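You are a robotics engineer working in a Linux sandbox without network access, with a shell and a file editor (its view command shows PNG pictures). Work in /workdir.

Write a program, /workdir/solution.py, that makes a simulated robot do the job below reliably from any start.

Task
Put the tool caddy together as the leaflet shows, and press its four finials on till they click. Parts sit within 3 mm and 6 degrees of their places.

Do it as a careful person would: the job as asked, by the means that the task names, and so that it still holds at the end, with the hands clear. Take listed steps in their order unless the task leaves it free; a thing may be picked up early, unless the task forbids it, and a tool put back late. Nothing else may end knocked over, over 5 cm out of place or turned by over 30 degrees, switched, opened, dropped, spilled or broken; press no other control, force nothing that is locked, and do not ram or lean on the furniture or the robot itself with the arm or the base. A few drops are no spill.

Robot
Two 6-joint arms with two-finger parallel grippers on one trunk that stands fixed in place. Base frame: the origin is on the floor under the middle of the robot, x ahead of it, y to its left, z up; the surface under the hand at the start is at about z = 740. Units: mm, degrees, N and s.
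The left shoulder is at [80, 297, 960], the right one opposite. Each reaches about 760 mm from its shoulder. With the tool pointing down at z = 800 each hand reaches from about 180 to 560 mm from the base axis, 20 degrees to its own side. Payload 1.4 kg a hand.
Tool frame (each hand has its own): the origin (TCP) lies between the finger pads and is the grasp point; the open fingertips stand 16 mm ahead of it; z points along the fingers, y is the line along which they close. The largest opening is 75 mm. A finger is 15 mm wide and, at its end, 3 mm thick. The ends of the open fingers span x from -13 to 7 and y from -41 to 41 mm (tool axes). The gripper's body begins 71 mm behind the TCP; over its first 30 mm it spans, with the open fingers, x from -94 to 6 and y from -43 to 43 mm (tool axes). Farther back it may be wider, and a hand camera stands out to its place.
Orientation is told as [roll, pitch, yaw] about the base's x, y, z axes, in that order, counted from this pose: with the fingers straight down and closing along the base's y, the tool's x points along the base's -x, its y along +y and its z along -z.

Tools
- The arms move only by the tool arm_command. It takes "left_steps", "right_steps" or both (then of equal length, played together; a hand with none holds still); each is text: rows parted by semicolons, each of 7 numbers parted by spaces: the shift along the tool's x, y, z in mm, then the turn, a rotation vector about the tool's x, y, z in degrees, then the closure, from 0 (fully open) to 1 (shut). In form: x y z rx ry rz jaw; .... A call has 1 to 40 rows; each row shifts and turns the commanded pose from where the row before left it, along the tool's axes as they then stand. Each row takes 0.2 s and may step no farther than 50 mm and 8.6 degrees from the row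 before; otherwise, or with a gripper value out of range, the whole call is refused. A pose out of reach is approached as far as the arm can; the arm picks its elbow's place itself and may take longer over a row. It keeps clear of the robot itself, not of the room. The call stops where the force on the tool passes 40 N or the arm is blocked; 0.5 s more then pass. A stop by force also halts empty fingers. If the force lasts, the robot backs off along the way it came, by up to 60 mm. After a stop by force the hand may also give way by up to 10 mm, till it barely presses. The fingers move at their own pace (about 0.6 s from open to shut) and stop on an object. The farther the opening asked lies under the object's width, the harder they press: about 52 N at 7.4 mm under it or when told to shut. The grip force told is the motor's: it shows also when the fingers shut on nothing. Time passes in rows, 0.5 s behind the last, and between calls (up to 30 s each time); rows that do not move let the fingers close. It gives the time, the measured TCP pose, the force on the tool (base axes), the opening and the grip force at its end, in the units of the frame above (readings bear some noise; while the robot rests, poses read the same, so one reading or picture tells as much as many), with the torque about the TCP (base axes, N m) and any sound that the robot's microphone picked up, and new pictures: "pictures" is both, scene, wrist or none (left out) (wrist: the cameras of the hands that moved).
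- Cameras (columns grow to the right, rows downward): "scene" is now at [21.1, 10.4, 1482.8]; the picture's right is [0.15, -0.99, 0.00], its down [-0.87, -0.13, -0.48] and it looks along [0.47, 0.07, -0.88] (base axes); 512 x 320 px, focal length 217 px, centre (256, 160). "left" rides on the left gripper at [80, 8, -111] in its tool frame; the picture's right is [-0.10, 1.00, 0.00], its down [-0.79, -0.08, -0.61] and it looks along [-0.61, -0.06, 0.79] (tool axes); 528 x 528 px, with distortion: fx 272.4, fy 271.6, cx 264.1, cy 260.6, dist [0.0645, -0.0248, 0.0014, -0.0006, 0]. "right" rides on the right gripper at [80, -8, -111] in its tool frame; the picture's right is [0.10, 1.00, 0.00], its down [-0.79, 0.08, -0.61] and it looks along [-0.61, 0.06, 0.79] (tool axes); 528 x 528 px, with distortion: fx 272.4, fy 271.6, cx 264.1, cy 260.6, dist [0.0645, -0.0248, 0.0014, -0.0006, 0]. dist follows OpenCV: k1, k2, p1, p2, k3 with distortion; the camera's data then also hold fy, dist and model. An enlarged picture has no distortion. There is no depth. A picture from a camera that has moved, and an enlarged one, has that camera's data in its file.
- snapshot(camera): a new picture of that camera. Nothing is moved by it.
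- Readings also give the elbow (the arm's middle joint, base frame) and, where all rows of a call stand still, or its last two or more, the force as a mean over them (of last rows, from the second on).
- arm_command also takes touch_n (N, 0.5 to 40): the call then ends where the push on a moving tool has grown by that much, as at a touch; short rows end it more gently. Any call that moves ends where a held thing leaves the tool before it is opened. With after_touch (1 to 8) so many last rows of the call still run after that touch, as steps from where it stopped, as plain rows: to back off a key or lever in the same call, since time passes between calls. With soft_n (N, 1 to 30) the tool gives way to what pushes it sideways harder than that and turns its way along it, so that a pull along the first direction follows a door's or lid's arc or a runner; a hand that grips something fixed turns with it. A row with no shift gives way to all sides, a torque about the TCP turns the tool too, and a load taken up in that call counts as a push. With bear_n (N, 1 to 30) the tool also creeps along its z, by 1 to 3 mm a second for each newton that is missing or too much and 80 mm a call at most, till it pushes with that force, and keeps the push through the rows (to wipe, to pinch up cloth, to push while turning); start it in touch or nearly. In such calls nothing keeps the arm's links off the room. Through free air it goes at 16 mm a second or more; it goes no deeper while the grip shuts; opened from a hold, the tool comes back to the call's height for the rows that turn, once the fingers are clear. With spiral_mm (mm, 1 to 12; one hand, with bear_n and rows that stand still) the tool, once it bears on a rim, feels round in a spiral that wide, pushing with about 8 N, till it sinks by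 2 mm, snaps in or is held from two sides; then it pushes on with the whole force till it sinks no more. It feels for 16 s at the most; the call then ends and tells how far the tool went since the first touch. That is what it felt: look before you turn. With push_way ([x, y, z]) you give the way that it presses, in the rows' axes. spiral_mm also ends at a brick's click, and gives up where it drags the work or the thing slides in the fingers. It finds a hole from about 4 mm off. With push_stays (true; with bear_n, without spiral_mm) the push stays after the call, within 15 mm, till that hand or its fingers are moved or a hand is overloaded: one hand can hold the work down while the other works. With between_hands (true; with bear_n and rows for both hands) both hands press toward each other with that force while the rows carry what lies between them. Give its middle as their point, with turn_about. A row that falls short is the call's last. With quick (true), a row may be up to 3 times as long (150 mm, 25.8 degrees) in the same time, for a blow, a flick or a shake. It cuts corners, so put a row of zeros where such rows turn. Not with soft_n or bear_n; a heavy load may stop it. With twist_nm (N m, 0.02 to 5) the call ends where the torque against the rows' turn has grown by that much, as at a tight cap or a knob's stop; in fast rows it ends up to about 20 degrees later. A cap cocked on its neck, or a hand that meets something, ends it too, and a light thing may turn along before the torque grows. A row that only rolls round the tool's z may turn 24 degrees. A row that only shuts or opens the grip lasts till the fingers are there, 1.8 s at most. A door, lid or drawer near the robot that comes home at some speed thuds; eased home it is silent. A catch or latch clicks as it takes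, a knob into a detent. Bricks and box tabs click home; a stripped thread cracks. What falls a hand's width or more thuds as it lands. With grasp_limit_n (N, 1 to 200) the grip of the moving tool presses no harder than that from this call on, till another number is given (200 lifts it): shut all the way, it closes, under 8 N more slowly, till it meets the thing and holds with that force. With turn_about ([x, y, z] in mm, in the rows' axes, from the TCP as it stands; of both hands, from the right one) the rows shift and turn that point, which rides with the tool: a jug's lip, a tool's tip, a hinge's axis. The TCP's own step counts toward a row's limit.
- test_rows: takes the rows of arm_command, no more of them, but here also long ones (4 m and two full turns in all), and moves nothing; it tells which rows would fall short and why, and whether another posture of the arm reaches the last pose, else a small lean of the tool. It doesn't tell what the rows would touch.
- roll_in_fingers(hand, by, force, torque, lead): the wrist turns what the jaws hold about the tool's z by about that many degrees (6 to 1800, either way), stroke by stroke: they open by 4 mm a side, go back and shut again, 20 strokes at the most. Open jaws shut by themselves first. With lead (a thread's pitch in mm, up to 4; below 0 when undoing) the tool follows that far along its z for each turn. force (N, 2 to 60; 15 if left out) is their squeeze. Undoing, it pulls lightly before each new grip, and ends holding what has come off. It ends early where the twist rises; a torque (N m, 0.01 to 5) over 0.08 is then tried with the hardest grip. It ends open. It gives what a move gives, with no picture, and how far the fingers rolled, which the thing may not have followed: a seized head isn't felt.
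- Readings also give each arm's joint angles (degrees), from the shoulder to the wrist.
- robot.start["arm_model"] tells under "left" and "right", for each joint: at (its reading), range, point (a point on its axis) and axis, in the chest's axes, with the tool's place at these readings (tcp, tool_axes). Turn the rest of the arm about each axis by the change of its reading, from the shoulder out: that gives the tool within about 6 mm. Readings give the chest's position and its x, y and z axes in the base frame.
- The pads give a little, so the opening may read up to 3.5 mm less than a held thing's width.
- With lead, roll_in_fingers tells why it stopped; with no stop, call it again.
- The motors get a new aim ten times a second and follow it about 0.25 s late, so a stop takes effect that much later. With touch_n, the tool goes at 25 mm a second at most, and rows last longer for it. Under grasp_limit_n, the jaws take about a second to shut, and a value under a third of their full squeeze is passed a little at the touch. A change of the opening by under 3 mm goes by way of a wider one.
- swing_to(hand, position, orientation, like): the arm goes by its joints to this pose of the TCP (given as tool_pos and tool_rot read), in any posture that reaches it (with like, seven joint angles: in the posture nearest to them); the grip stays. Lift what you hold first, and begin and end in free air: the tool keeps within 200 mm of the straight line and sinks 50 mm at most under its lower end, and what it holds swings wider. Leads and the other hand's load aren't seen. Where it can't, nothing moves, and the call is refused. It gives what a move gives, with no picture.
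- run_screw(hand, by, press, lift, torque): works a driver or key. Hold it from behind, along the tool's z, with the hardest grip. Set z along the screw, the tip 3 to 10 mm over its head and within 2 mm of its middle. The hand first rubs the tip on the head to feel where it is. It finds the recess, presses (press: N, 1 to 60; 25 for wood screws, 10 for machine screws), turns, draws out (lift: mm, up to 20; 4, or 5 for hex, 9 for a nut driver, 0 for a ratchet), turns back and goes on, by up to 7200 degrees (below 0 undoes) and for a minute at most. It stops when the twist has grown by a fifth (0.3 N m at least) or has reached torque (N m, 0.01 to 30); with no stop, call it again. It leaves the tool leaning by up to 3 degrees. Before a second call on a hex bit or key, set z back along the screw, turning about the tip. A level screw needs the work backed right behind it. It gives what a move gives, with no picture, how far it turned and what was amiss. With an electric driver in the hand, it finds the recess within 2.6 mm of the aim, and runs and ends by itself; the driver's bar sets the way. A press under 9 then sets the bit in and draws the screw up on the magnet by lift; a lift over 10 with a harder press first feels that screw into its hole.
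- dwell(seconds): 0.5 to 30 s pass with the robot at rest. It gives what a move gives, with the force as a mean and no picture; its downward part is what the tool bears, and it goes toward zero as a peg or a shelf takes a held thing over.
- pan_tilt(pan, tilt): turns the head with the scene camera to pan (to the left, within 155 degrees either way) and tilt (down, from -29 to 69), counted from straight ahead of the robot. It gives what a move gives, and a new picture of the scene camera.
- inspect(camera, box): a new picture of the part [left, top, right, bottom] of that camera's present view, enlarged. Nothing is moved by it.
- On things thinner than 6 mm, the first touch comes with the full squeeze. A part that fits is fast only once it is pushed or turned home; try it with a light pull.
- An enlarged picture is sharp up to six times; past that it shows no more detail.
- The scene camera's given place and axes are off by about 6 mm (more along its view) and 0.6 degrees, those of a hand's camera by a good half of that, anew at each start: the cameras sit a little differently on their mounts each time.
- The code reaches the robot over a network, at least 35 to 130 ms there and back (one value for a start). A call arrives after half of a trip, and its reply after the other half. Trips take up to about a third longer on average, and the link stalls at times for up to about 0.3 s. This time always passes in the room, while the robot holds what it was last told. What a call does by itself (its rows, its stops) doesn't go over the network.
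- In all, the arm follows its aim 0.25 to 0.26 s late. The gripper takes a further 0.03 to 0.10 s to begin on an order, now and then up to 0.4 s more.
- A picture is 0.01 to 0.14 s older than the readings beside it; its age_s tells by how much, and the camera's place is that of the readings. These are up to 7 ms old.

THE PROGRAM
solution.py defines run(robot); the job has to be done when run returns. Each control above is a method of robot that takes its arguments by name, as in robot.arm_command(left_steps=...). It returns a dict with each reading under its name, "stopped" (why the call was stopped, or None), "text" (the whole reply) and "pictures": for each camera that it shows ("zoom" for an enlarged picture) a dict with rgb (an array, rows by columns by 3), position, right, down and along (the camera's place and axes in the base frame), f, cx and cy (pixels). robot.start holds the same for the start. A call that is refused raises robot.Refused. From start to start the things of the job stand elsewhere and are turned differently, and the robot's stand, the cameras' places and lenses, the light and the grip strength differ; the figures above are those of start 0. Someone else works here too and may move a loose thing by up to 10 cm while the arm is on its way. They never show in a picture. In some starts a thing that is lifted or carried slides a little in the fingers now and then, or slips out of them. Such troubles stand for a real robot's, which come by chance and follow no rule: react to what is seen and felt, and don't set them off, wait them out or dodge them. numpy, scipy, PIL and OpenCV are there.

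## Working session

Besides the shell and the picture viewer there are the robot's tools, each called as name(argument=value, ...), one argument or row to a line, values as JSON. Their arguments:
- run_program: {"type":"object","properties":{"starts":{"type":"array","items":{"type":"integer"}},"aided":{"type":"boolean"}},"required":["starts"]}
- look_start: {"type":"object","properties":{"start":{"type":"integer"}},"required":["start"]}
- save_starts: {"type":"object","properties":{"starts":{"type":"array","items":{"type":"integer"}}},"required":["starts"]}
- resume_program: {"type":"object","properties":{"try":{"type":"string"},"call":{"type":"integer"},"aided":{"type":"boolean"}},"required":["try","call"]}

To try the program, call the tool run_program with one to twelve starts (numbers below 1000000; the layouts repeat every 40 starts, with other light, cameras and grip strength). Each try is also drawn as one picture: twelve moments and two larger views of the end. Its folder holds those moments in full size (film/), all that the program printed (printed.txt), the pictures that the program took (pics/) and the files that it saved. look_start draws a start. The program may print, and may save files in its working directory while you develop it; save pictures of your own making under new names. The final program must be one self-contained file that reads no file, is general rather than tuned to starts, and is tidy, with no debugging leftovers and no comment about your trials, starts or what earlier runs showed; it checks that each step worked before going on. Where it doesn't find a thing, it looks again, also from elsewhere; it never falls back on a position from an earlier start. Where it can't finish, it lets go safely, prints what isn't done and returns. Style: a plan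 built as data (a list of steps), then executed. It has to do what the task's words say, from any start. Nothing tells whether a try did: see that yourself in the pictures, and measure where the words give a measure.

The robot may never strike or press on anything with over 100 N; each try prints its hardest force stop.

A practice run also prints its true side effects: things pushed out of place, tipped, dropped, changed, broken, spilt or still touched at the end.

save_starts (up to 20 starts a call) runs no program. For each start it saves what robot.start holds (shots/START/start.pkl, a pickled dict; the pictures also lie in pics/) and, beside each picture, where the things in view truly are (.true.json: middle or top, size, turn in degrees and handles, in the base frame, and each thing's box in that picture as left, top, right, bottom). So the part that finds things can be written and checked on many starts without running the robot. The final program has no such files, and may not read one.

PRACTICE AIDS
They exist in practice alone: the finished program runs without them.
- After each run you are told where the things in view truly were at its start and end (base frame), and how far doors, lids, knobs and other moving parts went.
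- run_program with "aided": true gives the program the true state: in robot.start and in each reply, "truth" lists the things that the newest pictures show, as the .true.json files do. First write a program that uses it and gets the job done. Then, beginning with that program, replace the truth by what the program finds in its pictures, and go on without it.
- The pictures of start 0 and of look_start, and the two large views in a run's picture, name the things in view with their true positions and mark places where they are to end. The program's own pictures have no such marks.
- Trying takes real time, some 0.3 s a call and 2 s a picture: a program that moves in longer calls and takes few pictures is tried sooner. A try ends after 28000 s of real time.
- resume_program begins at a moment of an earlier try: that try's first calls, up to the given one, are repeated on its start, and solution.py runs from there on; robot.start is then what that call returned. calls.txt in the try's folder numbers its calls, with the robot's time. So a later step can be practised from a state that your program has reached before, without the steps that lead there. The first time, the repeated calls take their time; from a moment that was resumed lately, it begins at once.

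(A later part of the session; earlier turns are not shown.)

```bash
cd /workdir; ls; wc -l src/*.py; cat build.sh; cat src/a_math.py src/b_shapes.py
```

```text
__pycache__
build.sh
cal
dev
lay.py
lg.sh
pics
runs
shots
solution.py
src
src_024
src_028
start0
   111 src/a_math.py
   170 src/b_shapes.py
   253 src/c_vision.py
   113 src/d_belief.py
   237 src/e_arm.py
    97 src/f_ground.py
   108 src/g_kinds.py
   242 src/h_bench.py
   179 src/i_choice.py
   151 src/j_room.py
   268 src/k_hands.py
   172 src/l_fallen.py
   147 src/z_run.py
  2248 total
#!/bin/bash
# build.sh final | dev | <experiment file>
cd /workdir
join() { for f in "$@"; do cat $f; echo; echo; done; }
case $1 in
 final) join src/[a-z]_*.py | grep -v -E '(^ *| and |: )say\(' | sed -e :a -e '/^\n*$/{$d;N;ba' -e '}' > solution.py;;
 dev) join src/[a-z]_*.py dev/spy.py > solution.py;;
 *) join src/[a-z]_*.py $1 dev/spy.py > solution.py;;
esac
python -m py_compile solution.py && wc -l solution.py
import contextlib
import dataclasses
import functools
import itertools

import cv2
import numpy as np
from scipy.spatial import ConvexHull, cKDTree
from scipy.spatial.transform import Rotation

# ----------------------------------------------------------------------------
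# Poses (4 x 4, mm and degrees) and the arm's kinematics
# ----------------------------------------------------------------------------

TABLE_Z = 740.0
DOWN = np.diag([-1.0, 1.0, -1.0])
SIDE = {"left": 1, "right": -1}
JOINT_LOW = np.array([-148.0, -88.0, 20.0, -88.0, 2.0, -118.0])
JOINT_HIGH = np.array([173.0, 118.0, 175.0, 88.0, 178.0, 118.0])
UPPER_ARM, FOREARM, WRIST_LINK = 264.0, np.array([245.0, 0.0, 60.0]), 74.0
TCP_FROM_WRIST = np.array([44.0, 0.0, 166.3])
inv = np.linalg.inv
norm = np.linalg.norm


def turn(vector):
    return cv2.Rodrigues(np.radians(np.asarray(vector, float)))[0]


def turn_of(matrix):
    return Rotation.from_matrix(matrix[:3, :3]).as_rotvec(degrees=True)


def pose(place=(0, 0, 0), axes=np.eye(3)):
    result = np.eye(4)
    result[:3, :3], result[:3, 3] = axes, place
    return result


def shift(x=0.0, y=0.0, z=0.0):
    return pose((x, y, z))


def flat(x, y, z, yaw):
    return pose((x, y, z), turn((0, 0, yaw)))


def spin(x=0.0, y=0.0, z=0.0):
    return pose(axes=turn((x, y, z)))


def yaw_of(frame):
    return np.degrees(np.arctan2(frame[1, 0] - frame[0, 1], frame[0, 0] + frame[1, 1]))


def tilt_of(frame):
    return np.degrees(np.arccos(np.clip(frame[2, 2], -1, 1)))


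def wrap(angle, period=360.0):
    return (angle + period / 2) % period - period / 2


def carry(frame, points):
    return np.asarray(points, float) @ frame[:3, :3].T + frame[:3, 3]


def blend(start, end, share):
    twist = turn_of(start[:3, :3].T @ end[:3, :3])
    return pose(start[:3, 3] + share * (end[:3, 3] - start[:3, 3]), start[:3, :3] @ turn(share * twist))


def tool_pose(place, roll_pitch_yaw=(0, 0, 0)):
    return pose(place, Rotation.from_euler("xyz", roll_pitch_yaw, degrees=True).as_matrix() @ DOWN)


def joint_frames(arm, q):
    """The frames behind each of the six joints, and the tool's."""
    s = SIDE[arm]
    links = [pose((60, 300 * s, 960), turn((0, 0, -s * q[0]))), pose((20, 0, 0), turn((0, q[1], 0))),
             pose((0, 0, UPPER_ARM), turn((0, q[2] - 90, 0))), pose(FOREARM, turn((0, q[3] - 90, 0))),
             pose((0, 0, -WRIST_LINK), turn((s * (q[4] - 90), 0, 0))), spin(z=s * q[5]),
             pose(DOWN @ TCP_FROM_WRIST, DOWN)]
    return list(itertools.accumulate(links, np.matmul))


def forward(arm, q):
    return joint_frames(arm, q)[-1]


def inverse(arm, tool, longest=2000.0):
    """Joint angles for one tool pose or many, elbow up; a pose is drawn in till the arm is at most `longest`."""
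    s = SIDE[arm]
    x, y, z = np.moveaxis(tool[..., :3, 3] - tool[..., :3, :3] @ TCP_FROM_WRIST - (60, 300 * s, 960), -1, 0)
    azimuth = np.arctan2(y, x)
    cos, sin = np.cos(azimuth), np.sin(azimuth)
    across = [cos * tool[..., 1, k] - sin * tool[..., 0, k] for k in range(3)]
    pitch = np.arctan2(-cos * tool[..., 0, 2] - sin * tool[..., 1, 2], -tool[..., 2, 2])
    roll, yaw = np.arcsin(np.clip(across[2], -1, 1)), np.arctan2(-across[0], across[1])
    out, up = np.hypot(x, y) - 20 + WRIST_LINK * np.sin(pitch), z + WRIST_LINK * np.cos(pitch)
    out = np.minimum(out, np.sqrt(np.maximum(longest ** 2 - up ** 2, 0)))
    a, b, c = UPPER_ARM, norm(FOREARM), np.hypot(out, up)
    q2 = np.arctan2(out, up) - np.arccos(np.clip((a * a + c * c - b * b) / (2 * a * c), -1, 1))
    q3 = np.arccos(np.clip((c * c - a * a - b * b) / (2 * a * b), -1, 1)) + np.arctan2(FOREARM[2], FOREARM[0])
    return np.degrees(np.stack([-s * azimuth, q2, q3, pitch + np.pi - q2 - q3, np.pi / 2 + s * roll, s * yaw], -1))


def joint_room(q):
    """Degrees left to the nearest joint limit; 2 mm that the arm can still stretch count as one."""
    length = (UPPER_ARM + norm(FOREARM)) * np.cos(np.radians(q[..., 2] - 13.8) / 2)
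    return np.minimum(np.minimum(q - JOINT_LOW, JOINT_HIGH - q).min(-1), (512 - length) / 2)
# ----------------------------------------------------------------------------
# The shapes of the parts
# ----------------------------------------------------------------------------

POST_X, POST_Y, SLOT_X = 83.0, 53.0, 28.0


class Shape:
    """A rigid thing: convex blocks that hide what lies behind them, and edges to look for."""

    def __init__(self, blocks, edges=(), rounds=(), halo=0.0):
        self.blocks = [np.array(block, float) for block in blocks]
        hulls = [ConvexHull(block) for block in self.blocks]
        planes = [np.unique(hull.equations.round(6), axis=0) for hull in hulls]
        most = max(map(len, planes))
        planes = np.array([p[np.arange(most) % len(p)] for p in planes])
        self.normals, self.offsets, self.halo = planes[..., :3], -planes[..., 3], halo
        self.edges = np.array(edges, float).reshape(-1, 2, 3)
        self.rounds = rounds
        self.corners = np.concatenate(self.blocks)
        self.middle = (self.corners.min(0) + self.corners.max(0)) / 2
        self.radius = norm(self.corners - self.middle, axis=1).max()
        wire = np.concatenate([np.linspace(a, b, int(norm(b - a) / (6 + self.radius / 25)) + 2)
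                               for hull in hulls for face in hull.simplices for a, b in loop(hull.points[face])])
        self.wire = wire[np.unique((wire / 4).round(), axis=0, return_index=True)[1]]

    def distance(self, points):
        """How far points (in the shape's own frame) lie outside it, at least."""
        heights = (self.normals.reshape(-1, 3) @ points.T).reshape(self.offsets.shape + (-1,))
        return (heights - self.offsets[..., None]).max(1).min(0)

    def edges_from(self, eye):
        """The straight edges, and the outlines of the turned pieces (lists of radius, height) seen from the eye."""
        edges = [self.edges]
        for profile in self.rounds:
            points = turned(profile, 48)
            along = points.mean(0) - eye
            across = np.linalg.svd(along[None])[2][1:]
            outline = points[ConvexHull((points - eye) @ across.T / ((points - eye) @ along)[:, None]).vertices]
            kept = [outline[0]]
            for point in outline[1:]:
                if norm(point - kept[-1]) > profile[0][0] / 4:
                    kept.append(point)
            edges.append(loop(kept))
        return np.concatenate(edges)


def box(x0, x1, y0, y1, z0, z1):
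    return list(itertools.product((x0, x1), (y0, y1), (z0, z1)))


def rectangle(x0, x1, y0, y1):
    return [(x0, y0), (x1, y0), (x1, y1), (x0, y1)]


def loop(points):
    return list(zip(points, list(points[1:]) + list(points[:1])))


def upright(outline, z0, z1):
    """The edges of an outline in x and y, drawn up along z."""
    low, high = ([(x, y, z) for x, y in outline] for z in (z0, z1))
    return loop(low) + loop(high) + list(zip(low, high))


def turned(profile, sides):
    angles = np.arange(sides) * 2 * np.pi / sides
    return np.array([(r * np.cos(a), r * np.sin(a), z) for r, z in profile for a in angles])


def make_base():
    """Its origin is the middle of its top."""
    edges = upright(rectangle(-102, 102, -72, 72), -16, 0)
    for x, y in itertools.product((-POST_X, POST_X), (-POST_Y, POST_Y)):
        edges += loop([(a, b, 0) for a, b in rectangle(x - 7.5, x + 7.5, y - 7.5, y + 7.5)])
    for x in (-SLOT_X, SLOT_X):
        edges += loop([(a, b, 0) for a, b in rectangle(x - 3.75, x + 3.75, -50.75, 50.75)])
    return Shape([box(-102, 102, -72, 72, -16, 0)], edges)


def make_post(w=10.95, g=3.65, d=5, h=70, r=4, top=81, t=6.9, foot=-13.9):
    """Its origin is the middle of its shoulder; the grooves face +x and +y."""
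    outline = [(-w, -w), (w, -w), (w, -g), (d, -g), (d, g), (w, g), (w, w), (g, w), (g, d), (-g, d), (-g, w), (-w, w)]
    dowel = [(r, h), (r, top - 1), (r - 1, top)]
    blocks = [box(-w, d, -w, d, 0, h), box(-w, w, -w, -g, 0, h), box(-w, -g, -w, w, 0, h), box(g, w, g, w, 0, h),
              turned(dowel, 8), box(-t, t, -t, t, foot, 0)]
    return Shape(blocks, upright(outline, 0, h) + upright(rectangle(-t, t, -t, t), foot, 0), [dowel])


def make_board(outline, pieces, hole=()):
    """A 6 mm board from its outline and convex pieces in x and z; its origin is the middle of its lower edge."""
    edges = [edge for line in (outline, hole) for y in (-3, 3) for edge in loop([(x, y, z) for x, z in line])]
    edges += [((x, -3, z), (x, 3, z)) for x, z in outline]
    return Shape([[(x, y, z) for x, z in piece for y in (-3, 3)] for piece in pieces], edges)


def mirrored(half):
    return half + [(-x, z) for x, z in half[::-1]]


def make_panel(half, height=69.9):
    return make_board(rectangle(-half, half, 0, height), [rectangle(-half, half, 0, height)])


def make_divider(half=49.4, height=61.8, n=3.65, floor=33, c=1.5):
    side = [(half, 0), (half, height), (n + c, height), (n, height - c)]
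    sides = [[(s * x, z) for x, z in side + [(n, 0)]] for s in (1, -1)]
    return make_board(mirrored(side + [(n, floor)]), sides + [rectangle(-n, n, 0, floor)])


def make_handle(half=79, z1=70.3, x2=56.8, z2=110.9, x3=50.2, z3=118.3, x4=38.2, top=122, n=3.75, nz=27, hx=30.5, h0=84.7, h1=105):
    rim = [(half, 0), (half, z1), (x2, z2), (x3, z3), (x4, top)]
    foot = [(SLOT_X - n, 0), (SLOT_X - n, nz), (SLOT_X + n, nz), (SLOT_X + n, 0)]
    r, middle = (h1 - h0) / 2, (h1 + h0) / 2
    hole = [(hx + r * np.sin(a), middle - r * np.cos(a)) for a in np.linspace(0, np.pi, 7)]
    sides = [[(s * x, z) for x, z in rim[:4] + [(hx + r, z3), (hx + r, 0)]] for s in (1, -1)]
    middles = [rectangle(-hx - r, hx + r, nz, h0), rectangle(-x4, x4, h1, top), rectangle(n - SLOT_X, SLOT_X - n, 0, nz)]
    return make_board(mirrored(foot + rim), sides + middles, mirrored(hole))


def make_rack(half_x, half_y, slots=()):
    """Its origin is the middle of its top."""
    rims = [((-half_x, y + side, 0), (half_x, y + side, 0)) for y in slots for side in (-3.75, 3.75)]
    return Shape([box(-half_x, half_x, -half_y, half_y, -20, 0)],
                 upright(rectangle(-half_x, half_x, -half_y, half_y), -20, 0) + rims)


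def make_finial():
    """Its origin is the middle of its foot."""
    bead = [(12.5, 0), (13, 1.5), (13, 7.8), (11, 8.5)]
    dome = [(11 * np.cos(a), 14 + 11 * np.sin(a)) for a in np.radians(np.arange(-30, 90, 12))]
    blocks = [turned(bead, 12) * (0.98, 0.98, 1), turned(dome[::2], 8) * (0.96, 0.96, 1)]
    return Shape(blocks, loop(turned([(5, 0)], 10)), [bead + dome])


@functools.cache
def make_hand(opening, whole=False):
    """The gripper in the tool's frame; the whole of it has the wrist and the camera too."""
    tip = [(x, t, 16) for x in (5.5, -6.5) for t in (0, 3)]
    knee = [(x, t, -13) for x in (5.5, -33) for t in (0, 8)]
    heel = [(x, t, -44) for x in (0, -66) for t in (2, 28)]
    root = [(x, t, -71) for x in (0, -90) for t in (2, 32)]
    fingers = [[(x, s * (opening / 2 + t), z) for x, t, z in a + b]
               for s in (1, -1) for a, b in ((tip, knee), (knee, heel), (heel, root))]
    rest = [box(-80, -8, -40, 40, -250, -101), box(-8, 103, -26, 26, -150, -102)] if whole else []
    return Shape(fingers + [box(-94, 6, -50, 50, -101, -64)] + rest, halo=0.8)


def make_open_fingers():
    """The edges of the open fingers that the hand's own camera sees."""
    lines = [[(5.23, 2.95, 14.78), (5.48, 7.84, -13.33), (-0.46, 27.95, -44.22)], [(5.23, -0.3, 15.18), (5.23, 3.25, 15.18)],
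             [(-6.74, 0, 13.64), (-18.0, 0, 1.23), (-57.22, 3.3, -37.65)]]
    lines = [[(x, s * (37.5 + t), z) for x, t, z in line] for line in lines for s in (1, -1)]
    return Shape([box(-94, 6, -50, 50, -101, -64)], [pair for line in lines for pair in zip(line, line[1:])])


def lowest(solid):
    return carry(solid[1], solid[0].corners)[:, 2].min()


def clearance(mine, solids, enough=30.0):
    """The least distance between some solids, each a (shape, pose), and others; `enough` if it is more."""
    least = enough
    for (a, at_a), (b, at_b) in itertools.product(mine, solids):
        if norm(carry(at_a, a.middle) - carry(at_b, b.middle)) < a.radius + b.radius + least:
            between = inv(at_b) @ at_a
            for shape, points in ((b, carry(between, a.wire)), (a, carry(inv(between), b.wire))):
                points = points[norm(points - shape.middle, axis=1) < shape.radius + least]
                least = min(least, shape.distance(points).min()) if len(points) else least
    return least
```

```bash
cd /workdir; cat src/c_vision.py src/d_belief.py
```

```text
# ----------------------------------------------------------------------------
# Fitting the parts' edges to pictures
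# ----------------------------------------------------------------------------

GAMMA = 1.9


class View:
    """One picture with its camera; `frame` is where the camera is believed to be."""

    def __init__(self, picture):
        self.rgb = picture["rgb"].astype(np.float32)
        self.f = np.array([picture["f"], picture.get("fy", picture["f"])])
        self.centre = np.array([picture["cx"], picture["cy"]]) - 0.5
        self.dist = picture.get("dist")
        axes = np.array([picture["right"], picture["down"], picture["along"]]).T
        self.frame = pose(picture["position"], Rotation.from_matrix(axes).as_matrix())
        self.size = np.array(self.rgb.shape[1::-1])
        self.level = self.rgb / max(np.percentile(self.rgb.mean(2), 70), 30.0)
        self.light = cv2.GaussianBlur(self.level ** GAMMA, (0, 0), 0.6)
        self._strength = {}

    def pixels(self, points):
        local = (points - self.frame[:3, 3]) @ self.frame[:3, :3]
        xy = local[..., :2] / np.maximum(local[..., 2:], 1e-3)
        if self.dist is not None:
            k1, k2, p1, p2 = self.dist[:4]
            x, y = xy[..., 0], xy[..., 1]
            r2 = np.minimum(x * x + y * y, 2.5)
            grow = 1 + r2 * (k1 + k2 * r2)
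            xy = np.stack([x * grow + 2 * p1 * x * y + p2 * (r2 + 2 * x * x),
                           y * grow + 2 * p2 * x * y + p1 * (r2 + 2 * y * y)], -1)
        return xy * self.f + self.centre

    def on_level(self, pixels, z):
        """Where the rays through these pixels meet the level plane at height z."""
        xy = (np.asarray(pixels, float).reshape(-1, 2) - self.centre) / self.f
        if self.dist is not None:
            xy = cv2.undistortPoints(xy[:, None], np.eye(3), np.asarray(self.dist, float))[:, 0]
        rays = np.c_[xy, np.ones(len(xy))] @ self.frame[:3, :3].T
        return self.frame[:3, 3] + rays * ((z - self.frame[2, 3]) / np.minimum(rays[:, 2:], -1e-6))

    def inside(self, pixels, margin=3):
        return ((pixels >= margin) & (pixels <= self.size - 1 - margin)).all(-1)

    def colours(self, pixels):
        grid = np.ascontiguousarray(pixels.reshape(len(pixels), -1, 2), np.float32)
        found = cv2.remap(self.light, grid, None, cv2.INTER_CUBIC,
                          borderMode=cv2.BORDER_REPLICATE)
        return found.reshape(pixels.shape[:-1] + (-1,))

    def edges(self):
        """For eight directions, how much of an edge there is at each pixel."""
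        soft = cv2.GaussianBlur(np.sqrt(self.level) * 110, (0, 0), 0.9)
        gx, gy = (cv2.Sobel(soft, cv2.CV_32F, dx, 1 - dx, scale=0.125) for dx in (1, 0))
        xx, xy, yy = (gx * gx).sum(2), (gx * gy).sum(2), (gy * gy).sum(2)
        maps = [np.sqrt(np.maximum(xx * c * c + 2 * xy * c * s + yy * s * s, 0))
                for c, s in ((np.cos(a), np.sin(a)) for a in np.arange(8) * np.pi / 8)]
        maps = [np.maximum(maps[k] - 1.5 * maps[(k + 4) % 8], 0) ** 2 for k in range(8)]
        return [(m / (m + 12.0)).astype(np.float32) for m in maps]

    def strength(self, spread):
        """The same within `spread` pixels."""
        if spread not in self._strength:
            disc = cv2.getStructuringElement(cv2.MORPH_ELLIPSE, (2 * int(spread / 2 + 0.5) + 1,) * 2)
            maps = np.array([cv2.GaussianBlur(cv2.dilate(m, disc), (0, 0), spread / 2) for m in self.edges])
            maps[:, [0, -1]] = maps[:, :, [0, -1]] = 0.15
            self._strength[spread] = maps
        return self._strength[spread]

    def disregard(self, solids):
        """Takes the edges of these solids out of later searches."""
        self._strength = {}
        points, normals = edge_samples(self, solids, [])
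        for pixel, normal, k in zip(self.pixels(points), normals, directions(normals)):
            a, b = (np.round(pixel + side * normal[::-1] * (1, -1)).astype(int).tolist() for side in (-6, 6))
            for near in (k - 1, k, k + 1):
                cv2.line(self.edges[near % 8], a, b, 0.0, 6)


def directions(normals):
    return np.round(np.arctan2(normals[:, 1], normals[:, 0]) / (np.pi / 8)).astype(int) % 8


def hidden(eye, points, things, grow=-0.12):
    """Which points lie behind any of the things, each a (shape, pose), seen from the eye."""
    result = np.zeros(len(points), bool)
    for shape, frame in things:
        back = inv(frame)
        start, rays = carry(back, eye), (points - eye) @ frame[:3, :3]
        gap = shape.offsets + grow + shape.halo - shape.normals @ start
        rate = (rays @ shape.normals.reshape(-1, 3).T).reshape((len(points),) + gap.shape)
        share = gap / np.where(np.abs(rate) < 1e-9, 1e-9, rate)
        enter = np.where(rate < 0, share, 0.0).max(2)
        leave = np.where(rate >= 0, share, 1.0).min(2)
        result |= (enter < np.minimum(leave, 1.0)).any(1)
    return result


def edge_samples(view, things, others):
    """Points on the visible edges of the things (the closer, the shorter an edge), with their pixel normals."""
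    eye = view.frame[:3, 3]
    points, ways = [], []
    for shape, frame in things:
        ends = carry(frame, shape.edges_from(carry(inv(frame), eye)))
        span = ends[:, 1] - ends[:, 0]
        length = np.minimum(norm(np.diff(view.pixels(ends), axis=1)[:, 0], axis=1), 1500)
        spacing = np.maximum(length ** 0.8 / 6, 1.0)
        count = np.maximum(((length - 2) / spacing).astype(int), length > 2.5)
        edge = np.repeat(np.arange(len(ends)), count)
        rank = np.arange(len(edge)) - np.repeat(np.cumsum(count) - count, count)
        share = 0.5 + (rank - (count[edge] - 1) / 2) * spacing[edge] / length[edge]
        points.append(ends[edge, 0] + span[edge] * share[:, None])
        ways.append(span[edge] / norm(span[edge], axis=1, keepdims=True))
    points, ways = np.concatenate(points), np.concatenate(ways)
    keep = view.inside(view.pixels(points), 4) & ((points - eye) @ view.frame[:3, 2] > 20)
    points, ways = points[keep], ways[keep]
    keep = ~hidden(eye, points, list(things) + list(others))
    points, ways = points[keep], ways[keep]
    along = view.pixels(points + 0.1 * ways) - view.pixels(points)
    along /= np.maximum(norm(along, axis=1, keepdims=True), 1e-9)
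    return points, along[:, ::-1] * (1, -1)


def twists_of(frame):
    """The motions along a frame's axes by 1 mm, and about them by 1 degree, as columns of (shift, turn)."""
    axes = np.radians(frame[:3, :3])
    return np.block([[frame[:3, :3], np.cross(frame[:3, 3], axes.T).T], [np.zeros((3, 3)), axes]])


def motions(twists):
    """Rigid motions for rows of (shift, turn in radians) about the origin."""
    v, w = twists[:, :3], twists[:, 3:]
    angle = np.maximum(norm(w, axis=1, keepdims=True), 1e-9)
    result = np.tile(np.eye(4), (len(twists), 1, 1))
    result[:, :3, :3] = Rotation.from_rotvec(w).as_matrix()
    result[:, :3, 3] = (v + (1 - np.cos(angle)) / angle ** 2 * np.cross(w, v)
                        + (angle - np.sin(angle)) / angle ** 3 * np.cross(w, np.cross(w, v)))
    return result


def pixel_rates(view, points, normals, basis):
    """Pixels across each edge for one unit of each free motion."""
    step = 1e-3 * (basis[:3].T[:, None] + np.cross(basis[3:].T[:, None], points))
    return ((view.pixels(points + step) - view.pixels(points)) * normals).sum(-1).T * 1e3


def edge_offsets(view, points, normals, reach):
    """How far off each point the picture shows an edge (sub-pixel), and how clear that edge is."""
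    across = np.arange(-reach - 1.5, reach + 1.51, 0.5)
    centres = view.pixels(points)[:, None] + normals[:, None] * across[:, None]
    along = (normals[:, ::-1] * (1, -1))[:, None]
    profile = sum(view.colours(centres + k * along) for k in (-1.0, 0.0, 1.0)) / 3
    slope = norm(profile[:, 2:] - profile[:, :-2], axis=2)
    level = np.maximum(profile[:, 1:-1], 0.004) ** (1 / GAMMA)
    contrast = 110 * norm(level[:, 2:] - level[:, :-2], axis=2)
    across = across[2:-2]
    left, middle, right = slope[:, :-2], slope[:, 1:-1], slope[:, 2:]
    clear = contrast ** 2 / (contrast ** 2 + 6.0 ** 2)
    merit = ((middle >= left) & (middle > right)) * clear * contrast ** 0.25 / (1 + (across / (0.5 * reach)) ** 2)
    pick = np.arange(len(points)), merit.argmax(1)
    bend = np.minimum(left[pick] - 2 * middle[pick] + right[pick], -1e-6)
    offset = across[pick[1]] + np.clip(0.25 * (left[pick] - right[pick]) / bend, -0.25, 0.25)
    return offset, clear[pick] * (merit[pick] > 0)


@dataclasses.dataclass
class Sight:
    """A view, what else may hide the things in it, and the motions that they may have before its camera."""
    view: View
    others: list
    basis: np.ndarray

    def motion(self, amounts):
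        return motions((self.basis @ amounts)[None])[0]


@dataclasses.dataclass
class Fit:
    """How much of each motion brings the things onto the pictures, how sure that is, and how well they match."""
    amounts: np.ndarray = None
    spread: np.ndarray = None
    score: float = 0.0


def refine(sights, things, amounts, reaches=(4, 3, 2, 2)):
    """Robust least squares on the edges."""
    for reach in reaches:
        rates, offsets, weights = [], [], []
        for sight in sights:
            moved = [(shape, sight.motion(amounts) @ frame) for shape, frame in things]
            points, normals = edge_samples(sight.view, moved, sight.others)
            if len(points):
                offset, clear = edge_offsets(sight.view, points, normals, reach)
                rates.append(pixel_rates(sight.view, points, normals, sight.basis))
                offsets.append(offset)
                weights.append(clear)
        if sum(map(len, offsets)) < 8:
            return Fit(amounts)
        rates, offsets, clear = np.concatenate(rates), np.concatenate(offsets), np.concatenate(weights)
        step = np.zeros(len(amounts))
        for width in np.geomspace(reach / 2, max(reach / 6, 0.4), 6):
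            weight = 2.0 * clear / (1 + ((offsets - rates @ step) / width) ** 2) ** 2
            information = rates.T @ (rates * weight[:, None]) + np.eye(len(amounts))
            step = np.linalg.solve(information, rates.T @ (weight * offsets) - amounts)
        amounts = amounts + step
    return Fit(amounts, inv(information), float(np.mean(clear * np.exp(-0.5 * ((offsets - rates @ step) / 0.7) ** 2))))


def fit_things(sights, things, draws=2500, finalists=3):
    """Searches the free motions for the best match of the things' edges, coarse to fine."""
    random = np.random.default_rng(0)
    samples, rates = [], []
    for sight in sights:
        points, normals = edge_samples(sight.view, things, sight.others)
        if len(points):
            keep = random.permutation(len(points))[:160 // min(len(sights), 2)]
            points, normals = points[keep], normals[keep]
            samples.append((sight, points, directions(normals)))
            rates.append(pixel_rates(sight.view, points, normals, sight.basis))
    if sum(map(len, rates)) < 8:
        return Fit()
    rates = np.concatenate(rates)
    power, modes = np.linalg.eigh(rates.T @ rates / len(rates))
    power, size = np.maximum(power, 1e-9), len(power)

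    def merit(amounts, spread):
        total = 0.0
        for sight, points, bins in samples:
            moves = motions(amounts @ sight.basis.T)
            at = sight.view.pixels(points @ moves[:, :3, :3].transpose(0, 2, 1) + moves[:, None, :3, 3])
            at = np.clip(np.round(at), 0, sight.view.size - 1).astype(int)
            total = total + sight.view.strength(spread)[bins, at[..., 1], at[..., 0]].sum(1)
        return total / len(rates) - 0.003 * (amounts ** 2).sum(1)

    def best_apart(amounts, spread, count):
        amounts = amounts[np.argsort(-merit(amounts, spread))[:count * 25]]
        seen, chosen = amounts @ modes * np.sqrt(power), [0]
        for k in range(1, len(amounts)):
            if len(chosen) < count and norm(seen[chosen] - seen[k], axis=1).min() > spread:
                chosen.append(k)
        return amounts[chosen]

    spreads = [s for s in (12, 6, 3) if s < np.sqrt(power.max()) * 0.9] + [1.5]
    pool = np.vstack([np.zeros(size), random.normal(size=(draws, size)) * 1.2])
    for spread in spreads:
        for count, scale in ((30, 0.7), (10, 0.4)):
            pool = best_apart(pool, spread, count)
            jitter = random.normal(size=(count * 40, size)) / np.sqrt(2 + power / (scale * spread) ** 2) @ modes.T
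            pool = np.vstack([pool, pool[np.arange(len(jitter)) % len(pool)] + jitter])
    fits = [refine(sights, things, start) for start in best_apart(pool, 1.5, finalists)]
    return max(fits, key=lambda fit: fit.score - 0.003 * (fit.amounts ** 2).sum())
# ----------------------------------------------------------------------------
# What is believed about the arms, the cameras and the things, and how firmly
# ----------------------------------------------------------------------------

class Belief:
    """A Kalman filter over keyed blocks of numbers."""

    def __init__(self):
        self.slots, self.mean, self.spread = {}, np.zeros(0), np.zeros((0, 0))

    def __getitem__(self, key):
        return self.mean[self.slots[key]]

    def save(self):
        return self.mean.copy(), self.spread.copy()

    def restore(self, saved):
        self.mean, self.spread = (array.copy() for array in saved)

    def start(self, key, doubt, mean=0.0):
        if key not in self.slots:
            self.slots[key] = len(self.mean) + np.arange(len(doubt))
            self.mean, self.spread = np.pad(self.mean, (0, len(doubt))), np.pad(self.spread, (0, len(doubt)))
        self.loosen(key, doubt, keep=0.0)
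        self.mean[self.slots[key]] = mean

    def loosen(self, key, doubt, keep=1.0):
        at = self.slots[key]
        keep = np.broadcast_to(keep, at.shape)
        self.mean[at] *= keep
        self.spread[at] *= keep[:, None]
        self.spread[:, at] *= keep
        self.spread[at, at] += np.square(doubt)

    def freedom(self, cameras, body):
        """The motions that a body may have before each camera, and how the belief follows each of them."""
        at = np.concatenate([self.slots[key] for key in dict.fromkeys(sum((each.keys() for each in cameras), body.keys()))])
        backs, rates = [inv(body.frame()) @ camera.frame() for camera in cameras], []
        for k in at:
            self.mean[k] += 0.01
            changes = [back @ inv(camera.frame()) @ body.frame() for back, camera in zip(backs, cameras)]
            self.mean[k] -= 0.01
            rates.append(100 * np.ravel([(change[:3, 3], turn_of(change)) for change in changes]))
        rates, least = np.array(rates), np.diag(([0.04] * 3 + [0.02] * 3) * len(cameras)) ** 2
        root = np.linalg.cholesky(rates.T @ self.spread[np.ix_(at, at)] @ rates + least)
        return twists_of(body.frame()) @ root.reshape(len(cameras), 6, -1), self.spread[:, at] @ rates @ inv(root).T

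    def learn(self, gain, amounts, spread=None):
        self.mean += gain @ amounts
        if spread is not None:
            self.spread -= gain @ (np.eye(len(amounts)) - spread) @ gain.T


class Body:
    """A thing or a camera. It sits at `seat` on its holder, give or take a slack that the belief keeps."""

    def __init__(self, belief, name, shape=None, kind=None):
        self.belief, self.name, self.shape, self.kind = belief, name, shape, kind
        self.holder, self.seat, self.pivot, self.fitted = None, None, None, False
        self.hold, self.taken_from, self.last_seen = None, None, None

    def put(self, holder, seat, doubt, pivot=(0, 0, 0)):
        self.holder, self.seat, self.pivot = holder, seat, np.array(pivot)
        self.belief.start(self, doubt)

    def loosen(self, doubt):
        """Adds doubt along its own axes or, if it has no holder, along the room's."""
        at = self.belief.slots[self]
        root = np.kron(np.eye(2), np.eye(3) if self.holder else self.seat[:3, :3].T) * doubt
        self.belief.spread[np.ix_(at, at)] += root @ root.T

    def local(self):
        moved, axes = self.belief[self][:3], turn(self.belief[self][3:])
        return self.seat @ pose(moved + self.pivot - axes @ self.pivot, axes)

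    def frame(self):
        return self.holder.frame() @ self.local() if self.holder else self.local()

    def keys(self):
        return [self] + (self.holder.keys() if self.holder else [])

    def solid(self):
        return self.shape, self.frame()


def on_table(shift_mm, turn_deg):
    """The doubt about something that stands flat."""
    return shift_mm, shift_mm, 0, 0, 0, turn_deg


def observe(looks, body, others, along=(), least=0.5, doubt=None):
    """Fits a body, and what goes along with it, to the views of each camera; learns if the fit is good. Gives its score."""
    belief, before = body.belief, body.belief.save()
    if doubt is not None:
        body.loosen(doubt)
    for first in (True, False):
        bases, gain = belief.freedom(looks, body)
        sights = []
        for camera, basis in zip(looks, bases):
            for view in looks[camera]:
                view.frame = camera.frame()
                sights.append(Sight(view, [other.solid() for other in others], basis))
        things = [thing.solid() for thing in (body, *along)]
        fit = fit_things(sights, things) if first else refine(sights, things, np.zeros(gain.shape[1]), (2, 2))
        if fit.score < least:
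            belief.restore(before)
            break
        corners = carry(body.frame(), body.shape.corners)
        small = all(norm(carry(sight.motion(fit.amounts), corners) - corners, axis=1).max() < 2.5 for sight in sights)
        belief.learn(gain, fit.amounts, fit.spread if small or not first else None)
        if small:
            break
    return fit.score
```

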